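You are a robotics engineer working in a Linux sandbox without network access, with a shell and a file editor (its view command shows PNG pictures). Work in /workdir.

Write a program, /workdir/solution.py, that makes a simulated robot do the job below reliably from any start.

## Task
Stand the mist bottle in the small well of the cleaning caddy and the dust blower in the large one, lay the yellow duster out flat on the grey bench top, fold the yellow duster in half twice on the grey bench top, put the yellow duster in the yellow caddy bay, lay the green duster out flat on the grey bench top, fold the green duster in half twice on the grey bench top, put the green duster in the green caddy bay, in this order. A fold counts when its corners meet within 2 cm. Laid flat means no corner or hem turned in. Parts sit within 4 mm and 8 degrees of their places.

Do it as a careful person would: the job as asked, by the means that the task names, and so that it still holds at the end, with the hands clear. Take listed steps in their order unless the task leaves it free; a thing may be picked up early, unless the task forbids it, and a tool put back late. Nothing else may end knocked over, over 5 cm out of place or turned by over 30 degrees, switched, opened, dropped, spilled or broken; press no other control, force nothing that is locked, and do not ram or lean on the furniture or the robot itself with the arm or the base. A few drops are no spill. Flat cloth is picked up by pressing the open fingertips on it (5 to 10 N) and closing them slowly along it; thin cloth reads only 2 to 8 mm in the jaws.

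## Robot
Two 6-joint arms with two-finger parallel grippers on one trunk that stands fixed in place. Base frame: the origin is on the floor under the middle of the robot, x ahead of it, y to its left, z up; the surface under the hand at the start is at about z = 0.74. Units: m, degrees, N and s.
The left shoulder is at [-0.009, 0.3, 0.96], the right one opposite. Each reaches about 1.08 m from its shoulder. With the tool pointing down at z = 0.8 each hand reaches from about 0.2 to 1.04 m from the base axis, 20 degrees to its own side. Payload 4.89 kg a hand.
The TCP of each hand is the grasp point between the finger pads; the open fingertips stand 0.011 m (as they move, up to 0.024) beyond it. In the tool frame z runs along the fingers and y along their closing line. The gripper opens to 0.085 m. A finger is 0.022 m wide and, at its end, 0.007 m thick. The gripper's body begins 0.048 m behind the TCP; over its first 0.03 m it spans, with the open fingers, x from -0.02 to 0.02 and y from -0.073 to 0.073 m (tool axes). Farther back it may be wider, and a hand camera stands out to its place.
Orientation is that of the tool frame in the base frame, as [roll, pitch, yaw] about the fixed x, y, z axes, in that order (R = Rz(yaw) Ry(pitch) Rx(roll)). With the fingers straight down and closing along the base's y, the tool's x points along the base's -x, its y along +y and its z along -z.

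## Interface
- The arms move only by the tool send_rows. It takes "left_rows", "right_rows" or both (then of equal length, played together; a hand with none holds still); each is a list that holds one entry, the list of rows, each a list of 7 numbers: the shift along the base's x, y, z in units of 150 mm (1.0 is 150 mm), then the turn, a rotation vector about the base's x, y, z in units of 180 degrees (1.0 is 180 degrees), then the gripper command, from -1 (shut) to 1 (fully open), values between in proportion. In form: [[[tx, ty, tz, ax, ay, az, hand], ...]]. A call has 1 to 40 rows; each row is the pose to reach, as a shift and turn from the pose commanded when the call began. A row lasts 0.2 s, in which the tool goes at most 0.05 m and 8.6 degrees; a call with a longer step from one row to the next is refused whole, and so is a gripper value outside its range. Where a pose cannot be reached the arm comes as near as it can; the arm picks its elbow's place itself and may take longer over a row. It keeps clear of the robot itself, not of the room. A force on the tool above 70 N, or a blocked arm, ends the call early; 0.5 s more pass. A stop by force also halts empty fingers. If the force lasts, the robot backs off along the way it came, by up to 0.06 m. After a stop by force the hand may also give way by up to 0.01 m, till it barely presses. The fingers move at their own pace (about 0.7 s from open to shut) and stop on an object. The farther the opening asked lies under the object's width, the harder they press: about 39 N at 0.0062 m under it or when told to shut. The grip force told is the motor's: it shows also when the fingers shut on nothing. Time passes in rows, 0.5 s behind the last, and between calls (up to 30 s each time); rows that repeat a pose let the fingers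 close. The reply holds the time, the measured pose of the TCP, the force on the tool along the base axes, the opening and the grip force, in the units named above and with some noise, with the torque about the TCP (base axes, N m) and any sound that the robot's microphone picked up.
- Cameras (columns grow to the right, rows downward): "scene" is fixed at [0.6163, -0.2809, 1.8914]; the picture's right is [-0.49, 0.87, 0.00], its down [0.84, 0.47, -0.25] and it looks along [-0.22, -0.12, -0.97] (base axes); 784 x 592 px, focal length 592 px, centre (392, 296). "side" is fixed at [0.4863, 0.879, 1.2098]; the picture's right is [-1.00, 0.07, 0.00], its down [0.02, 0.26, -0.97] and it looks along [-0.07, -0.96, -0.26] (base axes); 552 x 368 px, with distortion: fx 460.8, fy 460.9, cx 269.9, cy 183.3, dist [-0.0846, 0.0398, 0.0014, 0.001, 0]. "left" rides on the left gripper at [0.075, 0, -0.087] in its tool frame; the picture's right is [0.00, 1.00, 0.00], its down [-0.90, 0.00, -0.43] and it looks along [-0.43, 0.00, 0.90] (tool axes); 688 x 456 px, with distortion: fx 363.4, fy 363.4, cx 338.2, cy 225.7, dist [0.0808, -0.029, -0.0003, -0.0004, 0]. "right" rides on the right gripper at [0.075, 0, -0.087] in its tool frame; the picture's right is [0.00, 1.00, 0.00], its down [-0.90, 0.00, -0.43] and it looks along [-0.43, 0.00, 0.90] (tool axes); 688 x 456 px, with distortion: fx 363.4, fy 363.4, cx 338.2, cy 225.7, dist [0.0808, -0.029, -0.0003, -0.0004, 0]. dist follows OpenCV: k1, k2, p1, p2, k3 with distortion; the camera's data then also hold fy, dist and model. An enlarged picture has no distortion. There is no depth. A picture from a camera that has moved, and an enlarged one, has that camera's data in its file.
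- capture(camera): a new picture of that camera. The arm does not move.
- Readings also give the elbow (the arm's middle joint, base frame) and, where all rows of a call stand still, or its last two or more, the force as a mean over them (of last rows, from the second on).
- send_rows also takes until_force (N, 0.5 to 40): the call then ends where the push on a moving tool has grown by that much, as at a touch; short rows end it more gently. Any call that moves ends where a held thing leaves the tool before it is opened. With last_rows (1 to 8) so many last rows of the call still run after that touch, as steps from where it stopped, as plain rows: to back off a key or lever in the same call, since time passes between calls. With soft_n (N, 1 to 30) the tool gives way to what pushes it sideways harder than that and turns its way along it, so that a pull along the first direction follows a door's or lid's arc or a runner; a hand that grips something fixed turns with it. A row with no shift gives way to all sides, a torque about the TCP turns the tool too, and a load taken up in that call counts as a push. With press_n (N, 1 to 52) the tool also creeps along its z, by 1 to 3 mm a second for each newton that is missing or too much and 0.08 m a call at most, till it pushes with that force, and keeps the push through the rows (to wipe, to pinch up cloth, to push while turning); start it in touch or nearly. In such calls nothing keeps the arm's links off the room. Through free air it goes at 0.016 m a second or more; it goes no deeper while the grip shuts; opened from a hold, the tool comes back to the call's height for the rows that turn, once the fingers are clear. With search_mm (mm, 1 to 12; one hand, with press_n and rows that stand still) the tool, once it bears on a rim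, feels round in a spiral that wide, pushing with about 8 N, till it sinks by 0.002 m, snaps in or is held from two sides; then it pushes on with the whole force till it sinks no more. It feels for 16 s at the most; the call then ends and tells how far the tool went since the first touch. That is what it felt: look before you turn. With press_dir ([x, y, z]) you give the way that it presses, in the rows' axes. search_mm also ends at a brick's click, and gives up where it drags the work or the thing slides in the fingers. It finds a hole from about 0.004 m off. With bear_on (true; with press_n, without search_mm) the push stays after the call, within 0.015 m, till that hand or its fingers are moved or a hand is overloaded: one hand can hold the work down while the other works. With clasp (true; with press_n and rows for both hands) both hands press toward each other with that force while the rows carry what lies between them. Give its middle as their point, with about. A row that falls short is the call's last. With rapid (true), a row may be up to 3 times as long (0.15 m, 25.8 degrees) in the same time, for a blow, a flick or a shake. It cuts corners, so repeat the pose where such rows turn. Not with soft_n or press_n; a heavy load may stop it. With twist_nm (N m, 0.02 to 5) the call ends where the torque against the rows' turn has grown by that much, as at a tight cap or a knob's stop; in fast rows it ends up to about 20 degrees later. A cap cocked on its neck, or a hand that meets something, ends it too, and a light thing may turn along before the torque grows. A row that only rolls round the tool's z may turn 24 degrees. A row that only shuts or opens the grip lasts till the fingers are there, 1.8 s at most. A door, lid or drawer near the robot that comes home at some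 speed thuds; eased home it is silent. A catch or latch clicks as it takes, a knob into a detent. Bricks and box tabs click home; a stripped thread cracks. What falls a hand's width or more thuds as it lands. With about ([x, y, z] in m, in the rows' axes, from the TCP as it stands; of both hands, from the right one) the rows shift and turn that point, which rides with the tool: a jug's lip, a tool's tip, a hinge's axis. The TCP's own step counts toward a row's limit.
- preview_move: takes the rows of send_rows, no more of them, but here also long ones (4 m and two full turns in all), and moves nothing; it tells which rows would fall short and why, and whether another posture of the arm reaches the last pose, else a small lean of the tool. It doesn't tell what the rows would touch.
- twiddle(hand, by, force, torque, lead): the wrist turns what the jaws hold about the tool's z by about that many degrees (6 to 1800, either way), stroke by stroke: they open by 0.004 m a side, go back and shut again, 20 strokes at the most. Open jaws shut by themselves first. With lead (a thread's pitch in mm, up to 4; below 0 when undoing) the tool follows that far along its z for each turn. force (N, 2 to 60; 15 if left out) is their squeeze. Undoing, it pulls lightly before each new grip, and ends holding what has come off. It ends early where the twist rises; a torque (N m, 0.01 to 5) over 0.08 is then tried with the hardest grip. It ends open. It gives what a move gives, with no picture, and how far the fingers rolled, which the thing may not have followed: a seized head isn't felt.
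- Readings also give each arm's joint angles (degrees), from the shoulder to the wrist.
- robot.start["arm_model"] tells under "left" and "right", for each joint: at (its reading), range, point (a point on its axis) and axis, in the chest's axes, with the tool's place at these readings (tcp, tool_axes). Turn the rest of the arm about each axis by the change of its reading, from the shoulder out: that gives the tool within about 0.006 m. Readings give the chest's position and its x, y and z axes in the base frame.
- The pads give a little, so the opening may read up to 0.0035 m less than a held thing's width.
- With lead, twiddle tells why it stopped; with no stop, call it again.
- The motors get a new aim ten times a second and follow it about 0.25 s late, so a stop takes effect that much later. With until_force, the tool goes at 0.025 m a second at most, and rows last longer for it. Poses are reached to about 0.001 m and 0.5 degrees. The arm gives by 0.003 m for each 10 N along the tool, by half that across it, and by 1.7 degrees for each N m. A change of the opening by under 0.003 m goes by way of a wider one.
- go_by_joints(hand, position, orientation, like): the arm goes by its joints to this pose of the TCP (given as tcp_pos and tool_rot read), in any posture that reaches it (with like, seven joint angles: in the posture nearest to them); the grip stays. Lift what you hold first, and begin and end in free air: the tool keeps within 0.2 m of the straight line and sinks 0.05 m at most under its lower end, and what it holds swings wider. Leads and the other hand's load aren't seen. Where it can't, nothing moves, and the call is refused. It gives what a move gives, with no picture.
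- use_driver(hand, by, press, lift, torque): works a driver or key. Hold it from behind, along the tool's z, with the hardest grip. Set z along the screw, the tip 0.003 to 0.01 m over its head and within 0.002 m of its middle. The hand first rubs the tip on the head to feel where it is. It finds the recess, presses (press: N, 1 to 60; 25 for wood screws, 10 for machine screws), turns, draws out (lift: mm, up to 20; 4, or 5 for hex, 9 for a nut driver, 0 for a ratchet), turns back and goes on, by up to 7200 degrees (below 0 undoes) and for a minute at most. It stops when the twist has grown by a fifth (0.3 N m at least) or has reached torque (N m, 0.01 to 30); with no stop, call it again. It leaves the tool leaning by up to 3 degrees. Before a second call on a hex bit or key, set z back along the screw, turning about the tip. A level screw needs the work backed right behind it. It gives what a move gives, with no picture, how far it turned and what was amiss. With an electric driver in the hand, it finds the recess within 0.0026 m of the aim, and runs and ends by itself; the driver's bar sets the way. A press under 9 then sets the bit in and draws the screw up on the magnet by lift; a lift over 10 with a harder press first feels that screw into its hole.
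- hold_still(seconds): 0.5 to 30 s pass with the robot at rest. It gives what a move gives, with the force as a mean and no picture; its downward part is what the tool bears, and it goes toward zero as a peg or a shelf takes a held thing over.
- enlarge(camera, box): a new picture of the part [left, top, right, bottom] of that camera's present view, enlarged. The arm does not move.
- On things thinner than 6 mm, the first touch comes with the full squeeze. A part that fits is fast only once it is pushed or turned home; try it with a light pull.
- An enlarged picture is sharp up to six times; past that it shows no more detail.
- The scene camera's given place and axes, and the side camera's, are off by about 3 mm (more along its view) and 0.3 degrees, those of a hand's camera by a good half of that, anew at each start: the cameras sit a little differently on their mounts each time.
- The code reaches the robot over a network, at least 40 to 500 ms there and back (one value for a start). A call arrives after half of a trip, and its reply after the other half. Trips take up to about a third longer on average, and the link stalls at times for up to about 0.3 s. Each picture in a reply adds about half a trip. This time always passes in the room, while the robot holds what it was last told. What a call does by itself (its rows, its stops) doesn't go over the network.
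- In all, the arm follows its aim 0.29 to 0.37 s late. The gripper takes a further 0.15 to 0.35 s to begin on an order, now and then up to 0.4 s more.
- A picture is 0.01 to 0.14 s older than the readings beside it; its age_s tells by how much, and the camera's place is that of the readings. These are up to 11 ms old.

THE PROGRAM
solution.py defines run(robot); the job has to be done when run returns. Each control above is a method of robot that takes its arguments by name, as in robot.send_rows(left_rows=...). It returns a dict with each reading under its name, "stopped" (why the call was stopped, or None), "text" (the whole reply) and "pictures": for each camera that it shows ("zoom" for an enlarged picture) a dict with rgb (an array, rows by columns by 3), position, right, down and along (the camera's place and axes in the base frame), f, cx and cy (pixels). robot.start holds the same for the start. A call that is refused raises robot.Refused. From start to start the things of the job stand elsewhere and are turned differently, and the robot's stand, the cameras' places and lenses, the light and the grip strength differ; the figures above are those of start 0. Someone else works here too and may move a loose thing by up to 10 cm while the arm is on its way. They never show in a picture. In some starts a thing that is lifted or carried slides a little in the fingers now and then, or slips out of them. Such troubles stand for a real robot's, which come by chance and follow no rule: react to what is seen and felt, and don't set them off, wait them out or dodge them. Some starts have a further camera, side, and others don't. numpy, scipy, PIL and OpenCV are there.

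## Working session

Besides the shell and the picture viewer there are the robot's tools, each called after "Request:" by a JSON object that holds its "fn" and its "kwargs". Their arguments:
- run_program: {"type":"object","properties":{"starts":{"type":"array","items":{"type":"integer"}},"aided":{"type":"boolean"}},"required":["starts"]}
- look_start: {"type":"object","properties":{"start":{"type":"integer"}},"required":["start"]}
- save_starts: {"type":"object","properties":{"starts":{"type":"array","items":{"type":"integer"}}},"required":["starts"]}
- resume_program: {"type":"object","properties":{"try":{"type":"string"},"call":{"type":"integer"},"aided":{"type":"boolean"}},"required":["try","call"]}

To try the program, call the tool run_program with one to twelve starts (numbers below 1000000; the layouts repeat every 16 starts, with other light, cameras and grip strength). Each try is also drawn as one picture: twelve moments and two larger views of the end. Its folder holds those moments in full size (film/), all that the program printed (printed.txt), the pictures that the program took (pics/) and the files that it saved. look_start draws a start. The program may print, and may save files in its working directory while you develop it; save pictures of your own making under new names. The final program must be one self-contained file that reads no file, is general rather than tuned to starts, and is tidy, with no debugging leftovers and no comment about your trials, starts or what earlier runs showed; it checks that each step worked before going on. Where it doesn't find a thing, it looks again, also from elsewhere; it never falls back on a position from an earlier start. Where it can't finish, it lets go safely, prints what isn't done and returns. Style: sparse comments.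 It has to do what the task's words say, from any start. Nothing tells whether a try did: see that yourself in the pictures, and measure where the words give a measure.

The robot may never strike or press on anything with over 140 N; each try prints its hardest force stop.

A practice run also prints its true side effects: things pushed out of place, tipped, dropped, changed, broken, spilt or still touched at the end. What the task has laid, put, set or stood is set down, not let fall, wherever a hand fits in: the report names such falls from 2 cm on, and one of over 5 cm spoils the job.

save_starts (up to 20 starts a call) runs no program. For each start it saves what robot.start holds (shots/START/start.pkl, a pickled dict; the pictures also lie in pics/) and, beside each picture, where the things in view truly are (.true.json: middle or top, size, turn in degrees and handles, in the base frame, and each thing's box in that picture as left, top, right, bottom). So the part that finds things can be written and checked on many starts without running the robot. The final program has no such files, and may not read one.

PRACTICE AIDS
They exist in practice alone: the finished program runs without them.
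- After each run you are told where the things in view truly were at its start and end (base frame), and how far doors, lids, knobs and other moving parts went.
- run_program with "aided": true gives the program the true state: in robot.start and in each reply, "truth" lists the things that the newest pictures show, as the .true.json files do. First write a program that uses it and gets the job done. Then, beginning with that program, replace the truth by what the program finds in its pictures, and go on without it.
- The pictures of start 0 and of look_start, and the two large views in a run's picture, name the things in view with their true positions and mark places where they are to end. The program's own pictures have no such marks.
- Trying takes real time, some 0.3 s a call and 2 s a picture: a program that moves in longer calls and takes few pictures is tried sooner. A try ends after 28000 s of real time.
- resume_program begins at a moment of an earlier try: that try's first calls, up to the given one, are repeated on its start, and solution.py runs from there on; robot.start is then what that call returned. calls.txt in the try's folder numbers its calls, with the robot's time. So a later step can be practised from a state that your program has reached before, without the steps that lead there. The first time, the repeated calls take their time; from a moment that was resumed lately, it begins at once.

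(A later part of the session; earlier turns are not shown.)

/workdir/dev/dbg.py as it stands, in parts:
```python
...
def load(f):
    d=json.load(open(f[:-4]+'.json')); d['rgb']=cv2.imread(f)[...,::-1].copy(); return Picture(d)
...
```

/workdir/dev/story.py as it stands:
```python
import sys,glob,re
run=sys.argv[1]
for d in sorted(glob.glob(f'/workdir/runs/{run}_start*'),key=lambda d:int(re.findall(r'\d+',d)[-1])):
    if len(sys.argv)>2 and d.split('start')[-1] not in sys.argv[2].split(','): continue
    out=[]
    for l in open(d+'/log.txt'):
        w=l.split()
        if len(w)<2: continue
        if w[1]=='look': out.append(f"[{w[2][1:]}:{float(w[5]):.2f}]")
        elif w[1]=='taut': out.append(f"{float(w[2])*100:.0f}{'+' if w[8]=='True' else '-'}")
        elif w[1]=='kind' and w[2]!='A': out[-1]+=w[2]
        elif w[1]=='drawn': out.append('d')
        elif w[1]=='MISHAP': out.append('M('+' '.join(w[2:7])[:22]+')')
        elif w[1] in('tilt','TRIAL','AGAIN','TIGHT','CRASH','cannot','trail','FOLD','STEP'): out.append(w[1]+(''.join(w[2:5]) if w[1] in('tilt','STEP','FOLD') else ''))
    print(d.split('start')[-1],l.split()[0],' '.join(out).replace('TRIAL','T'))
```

View /workdir/start0/pics/000_scene.png

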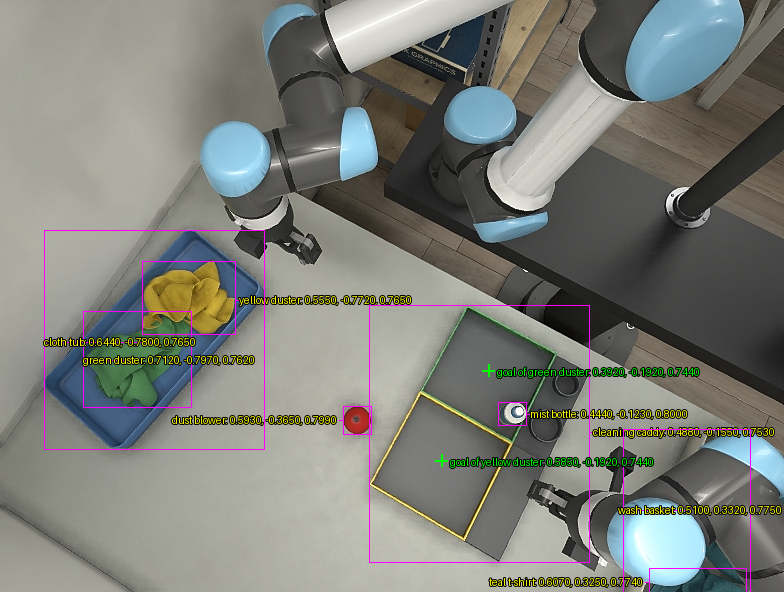

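```bash
cd /workdir; cat > /tmp/lay.py <<'E'
import json,glob,numpy as np
for L in range(16):
    T={}
    for f in glob.glob(f'shots/{L}/pics/*.true.json'):
        for t in json.load(open(f))['things']: T[t['name']]=t
    cx,cy,_=T['grey bench top']['top']; g=lambda n:(T[n]['centre'],T[n].get('yaw'),T[n].get('tilt')) if n in T else None
    print(L,cx,cy,'tub',g('cloth tub') and g('cloth tub')[:2],'Y',T.get('yellow duster',{}).get('centre'),'bo',g('mist bottle'),'bl',g('dust blower'),'cad',g('cleaning caddy')[1],'side' if glob.glob(f'shots/{L}/pics/*side.png') else '')
E
python3 /tmp/lay.py; python3 dev/story.py 015
```

```text
0 0.648 -0.227 tub ([0.644, -0.78, 0.765], -99.0) Y [0.555, -0.772, 0.765] bo ([0.444, -0.123, 0.8], -54.0, 0) bl ([0.593, -0.365, 0.799], -172.0, 0) cad -90.0 side
1 0.598 -0.177 tub ([0.446, -0.666, 0.765], -80.0) Y [0.36, -0.687, 0.765] bo ([0.609, 0.066, 0.796], -149.0, 0) bl ([0.565, -0.307, 0.799], -22.0, 0) cad -90.0 side
2 0.598 -0.177 tub ([0.58, -0.46, 0.765], 77.0) Y [0.668, -0.475, 0.765] bo ([0.577, -0.19, 0.8], 116.0, 0) bl ([0.449, 0.076, 0.799], 167.0, 0) cad -90.0 side
3 0.648 -0.277 tub ([0.599, -0.74, 0.765], -80.0) Y [0.513, -0.762, 0.765] bo ([0.415, 0.122, 0.758], -88.0, 90) bl ([0.696, -0.403, 0.799], -126.0, 0) cad -90.0 side
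4 0.648 -0.227 tub ([0.622, -0.724, 0.765], -103.0) Y [0.534, -0.71, 0.765] bo ([0.456, -0.312, 0.796], -171.0, 0) bl ([0.534, -0.043, 0.811], 86.0, 0) cad -90.0 side
5 0.648 -0.227 tub ([0.626, -0.785, 0.765], -100.0) Y [0.538, -0.776, 0.765] bo ([0.558, -0.309, 0.796], 147.0, 0) bl ([0.719, -0.031, 0.799], 134.0, 0) cad -90.0 side
6 0.598 -0.077 tub ([0.547, -0.618, 0.765], -94.0) Y [0.459, -0.617, 0.765] bo ([0.475, -0.026, 0.8], -90.0, 0) bl ([0.513, 0.097, 0.811], -49.0, 0) cad -90.0 side
7 0.648 -0.227 tub ([0.514, -0.698, 0.765], -107.0) Y [0.427, -0.679, 0.765] bo ([0.449, -0.263, 0.8], -133.0, 0) bl ([0.639, -0.169, 0.803], -139.0, 0) cad -90.0 side
8 0.598 -0.177 tub ([0.487, -0.536, 0.765], -101.0) Y [0.399, -0.525, 0.765] bo ([0.517, -0.134, 0.8], 155.0, 0) bl ([0.668, -0.021, 0.799], 45.0, 0) cad -90.0 side
9 0.648 -0.227 tub ([0.558, -0.586, 0.765], 81.0) Y [0.646, -0.594, 0.765] bo ([0.433, -0.238, 0.8], -162.0, 0) bl ([0.545, -0.214, 0.803], 72.0, 0) cad -90.0 side
10 0.598 -0.077 tub ([0.454, -0.537, 0.765], -98.0) Y [0.366, -0.531, 0.765] bo ([0.432, -0.196, 0.796], -65.0, 0) bl ([0.66, 0.138, 0.799], -106.0, 0) cad -90.0 side
11 0.598 -0.177 tub ([0.431, -0.658, 0.765], -95.0) Y [0.342, -0.656, 0.765] bo ([0.6, 0.062, 0.796], 178.0, 0) bl ([0.528, 0.019, 0.811], 148.0, 0) cad -90.0 side
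12 0.598 -0.077 tub ([0.508, -0.383, 0.765], 99.0) Y [0.595, -0.363, 0.765] bo ([0.425, 0.108, 0.766], -68.0, 82) bl ([0.509, 0.191, 0.799], 46.0, 0) cad -90.0 side
13 0.648 -0.277 tub ([0.563, -0.604, 0.765], 101.0) Y [0.649, -0.582, 0.765] bo ([0.449, -0.049, 0.796], 102.0, 0) bl ([0.649, -0.386, 0.799], -50.0, 0) cad -90.0 side
14 0.648 -0.227 tub ([0.484, -0.685, 0.765], -84.0) Y [0.396, -0.7, 0.765] bo ([0.604, -0.214, 0.8], -43.0, 0) bl ([0.656, -0.367, 0.799], -107.0, 0) cad -90.0 side
15 0.648 -0.227 tub None Y [0.568, -0.743, 0.765] bo ([0.458, -0.159, 0.8], -90.0, 0) bl ([0.64, 0.056, 0.76], -149.0, 97) cad -90.0 side
0 [286|1171|c116] TIGHT [01:0.16] M(the cloth is not in) [02:0.17] 17+ [03:0.25] 19-B [04:0.42] 27-D [05:0.39] 23-B [06:0.44] 22-B [07:0.44] [08:0.37] 17+ [09:0.72]
2 [531|1688|c239] TIGHT [01:0.21] 17-B [02:0.27] 23+ [03:0.37] M(stopped in row 9 (righ) [04:0.42] 10+ [05:0.62] 19-C [06:0.87] 19-C [07:0.88] d d [08:0.93] d d [09:0.94] d d [10:0.99] d [11:0.99] 21-C [12:0.96] tilt28 [13:0.50] T [14:0.48] T [15:0.48] T [16:0.47] T [17:0.48] T [18:0.44] T [19:0.44] T [20:0.46] T AGAIN
4 [540|1696|c209] TIGHT [01:0.19] 15-C [02:0.29] 16-C [03:0.30] 18-B [04:0.29] 14+ [05:0.30] [06:0.34] 16-D [07:0.73] 22-B [08:0.84] tilt28 [09:0.50] T [10:0.49] T [11:0.47] T [12:0.47] T [13:0.48] T [14:0.47] T [15:0.47] T [16:0.47] T AGAIN
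9 [512|1633|c225] TIGHT [01:0.27] 24-B [02:0.51] 20-D [03:0.84] d d [04:0.87] d [05:0.96] tilt28 [06:0.49] T [07:0.49] T [08:0.48] T [09:0.46] T [10:0.46] T [11:0.45] T [12:0.42] T [13:0.43] T AGAIN [14:0.44] 20-B [15:0.42] 14+ [16:0.44] 19+ [17:0.40] [18:0.43] 17+
16 [324|1170|c143] TIGHT [01:0.19] 28-C [02:0.48] 18+ [03:0.91] M(the cloth is not in) [04:0.87] 17-D [05:0.85] 18-C [06:0.89] 21-B [07:0.84] 19-B [08:0.81] 13-D [09:0.75] 11-C [10:0.65] 15+ [11:0.78]
19 [306|1175|c119] TIGHT [01:0.27] 29-C [02:0.44] 16+ [03:0.45] 13+ [04:0.44] 18-D [05:0.41] [06:0.28] 16-D [07:0.41] 14-C [08:0.62] 19-B [09:0.73]
28 [502|1524|c237] TIGHT [01:0.26] 11-D [02:0.34] 27+ [03:0.45] 20-B [04:0.64] 15+ [05:0.63] 14-D [06:0.76] 19-D [07:0.92] d d [08:0.94] d [09:0.96] d [10:0.96] d [11:0.96] 19-C [12:0.94] tilt28 [13:0.50] T [14:0.49] T [15:0.50] T [16:0.49] T [17:0.46] T [18:0.47] T [19:0.43] T [20:0.42] T AGAIN
29 [291|1149|c130] TIGHT [01:0.21] 9+ [02:0.21] 13+ [03:0.18] 17+ [04:0.22] [05:0.40] 20+ [06:0.68] 18-B [07:0.88] 18-C [08:0.68] 15-D [09:0.65] 15+ [10:0.76]
32 [503|1745|c235] TIGHT [01:0.22] 10-C [02:0.35] 15+ [03:0.56] 20-D [04:0.93] d d [05:0.97] d [06:0.97] tilt28 [07:0.49] T [08:0.49] T [09:0.48] T [10:0.47] T [11:0.45] T [12:0.45] T [13:0.44] T [14:0.43] T AGAIN [15:0.42] 20+ [16:0.43] 21-D [17:0.32] 19-B [18:0.41] [19:0.45] 19+
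36 [574|1559|c220] TIGHT [01:0.16] 18-B [02:0.49] 14-D [03:0.59] 20+ [04:0.89] d d [05:0.93] d d [06:0.94] d [07:0.95] d [08:0.95] 20-B [09:0.87] d d [10:0.94] d [11:0.97] tilt28 [12:0.50] T [13:0.47] T [14:0.47] T [15:0.47] T [16:0.46] T [17:0.47] T [18:0.46] T [19:0.46] T AGAIN
44 [591|1743|c279] TIGHT [01:0.30] 24+ [02:0.49] 14-B [03:0.52] 14-D [04:0.59] 23-B [05:0.81] 19-B [06:0.81] 17-D [07:0.89] d d [08:0.93] d [09:0.95] d [10:0.96] d [11:0.98] tilt28 [12:0.50] T [13:0.49] T [14:0.49] T [15:0.45] T [16:0.45] T [17:0.45] T [18:0.46] T [19:0.44] T AGAIN [20:0.43] 20+ [21:0.47] 17+ [22:0.43] 12+ [23:0.74] 24-D
45 [502|1725|c216] TIGHT [01:0.32] 16-C [02:0.39] 25+ [03:0.53] 19-C [04:0.87] d d [05:0.94] d d [06:0.98] tilt40 [07:0.50] T [08:0.48] T [09:0.48] T [10:0.48] T [11:0.46] T [12:0.47] T [13:0.45] T [14:0.47] T AGAIN [15:0.47] 20+ [16:0.47] 19+ [17:0.43] 19-D
```

```bash
cd /workdir; grep -h TIGHT runs/015_start*/log.txt | head -8; grep -h -A3 "stopped in row" runs/015_start2/log.txt | head -12; grep -h "pinched" runs/015_start{9,32}/log.txt | head -12; grep -h "taut" runs/015_start{9,32}/log.txt | head -6
```

```text
[0|0|c0] TIGHT ((0.8829 -0.012 0.2544 0.3243) [0.66,0.34,1.] [0.555,-0.772,0.775])
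[0|0|c0] TIGHT ((0.8829 -0.012 0.2544 0.3243) [0.66,0.34,1.] [0.555,-0.772,0.775])
[0|0|c0] TIGHT ((0.8425 -0.012 0.2473 0.3649) [0.66,0.293,1.] [0.513,-0.762,0.775])
[0|0|c0] TIGHT ((0.6605 -0.012 0.2544 0.3211) [0.66,0.34,1.] [0.668,-0.475,0.775])
[0|0|c0] TIGHT ((0.5769 -0.012 0.2544 0.3951) [0.66,0.34,1.] [0.595,-0.363,0.775])
[0|0|c0] TIGHT ((0.7053 -0.012 0.2473 0.3207) [0.66,0.293,1.] [0.649,-0.582,0.775])
[0|0|c0] TIGHT ((0.8829 -0.012 0.2544 0.3243) [0.66,0.34,1.] [0.555,-0.772,0.775])
[0|0|c0] TIGHT ((0.8574 -0.012 0.2544 0.377) [0.66,0.34,1.] [0.534,-0.71,0.775])
[105|600|c42]    note: stopped in row 9 (right hand): the held thing left the tool; the commanded pose is now the measured one
[105|600|c42] MISHAP stopped in row 9 (right hand): the held thing left the tool; the commanded pose is now the measured one left [0.843, 0.0617, 0.9323] [-179.7, 7.7, 165.8] F[0.3, 0.1, -2.7] w=0.0032 ff=42.1 right [0.7736, -0.0466, 0.9325] [-179.8, -0.2, 137.2] F[1.4, -0.1, -1.8] w=0.0 ff=25.1
[119|641|c49] look L04 right area 0.4236 sides [0.178,0.149,0.169,0.208] top 0.06242 corners (0.2833 0.195 0.14 0.1078 0.07206)
[119|642|c49] option 0.6189 [0.843,-0.192] [0.917,-0.029] 13 0.3967
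[119|642|c49] option 0.6036 [0.917,-0.029] [0.768,0.068] 13 0.3967
[36|129|c13] pinched left [0.8019, 0.0956, 0.7661] [-179.9, 0.0, 135.4] F[0.03, 0.0, 0.48] w=0.0026 ff=26.6
[36|129|c13] pinched right [0.8561, -0.0261, 0.7678] [179.8, -0.5, -155.0] F[0.23, 0.16, 0.79] w=0.0024 ff=26.6
[57|366|c22] unpinched left [0.7277, 0.1074, 0.766] [-179.8, 0.2, 111.5] F[0.3, -0.2, -0.9] w=0.0497 ff=0.0
[57|366|c22] unpinched right [0.7525, -0.1423, 0.766] [-179.9, 0.1, -179.1] F[-0.1, -0.1, 0.7] w=0.0505 ff=0.0
[71|394|c29] pinched left [0.903, 0.0285, 0.7668] [179.8, 8.0, 125.8] F[1.6, 1.6, 6.2] w=0.0026 ff=26.7
[71|394|c29] pinched right [0.7583, 0.0602, 0.7684] [179.9, 24.3, -146.0] F[0.0, 1.5, 7.5] w=0.0026 ff=26.8
[86|449|c35] unpinched left [0.721, 0.1106, 0.7677] [-179.9, 7.7, -129.8] F[-0.1, 0.4, 0.7] w=0.0503 ff=0.1
[86|449|c35] unpinched right [0.7309, -0.1204, 0.7685] [-179.9, 24.1, -41.6] F[-0.4, -0.2, -1.4] w=0.0505 ff=0.1
[143|558|c60] pinched left [0.8384, 0.1072, 0.7658] [-179.8, -0.3, -86.2] F[-0.03, 0.25, 2.3] w=0.0022 ff=26.4
[143|558|c60] pinched right [0.8548, -0.149, 0.7657] [179.7, 0.5, 93.9] F[-0.02, -0.2, 2.43] w=0.0027 ff=27.1
[176|651|c73] pinched left [0.7892, 0.0006, 0.7662] [-179.9, -0.1, -175.6] F[-0.14, 0.24, 2.46] w=0.0041 ff=27.1
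[182|682|c77] unpinched left [0.7897, 0.0003, 0.7645] [-179.9, 0.1, -175.6] F[-0.9, 0.6, 3.3] w=0.0404 ff=0.1
[43|317|c15] taut 0.2381 pull 0.75 spin -23.92 away False 0.0026 0.0024
[78|420|c31] taut 0.2014 pull 2 spin 104.7 away False 0.0026 0.0028
[391|1262|c169] taut 0.1988 pull 1.85 spin -16.05 away False 0.0033 0.0023
[423|1356|c185] taut 0.1378 pull 2 spin 4.167 away True 0.0046 0.0027
[452|1442|c198] taut 0.1862 pull 1.6 spin 2.556 away True 0.0053 0.0035
[505|1600|c222] taut 0.1688 pull 2.1 spin 15.39 away True 0.0032 0.0045
```

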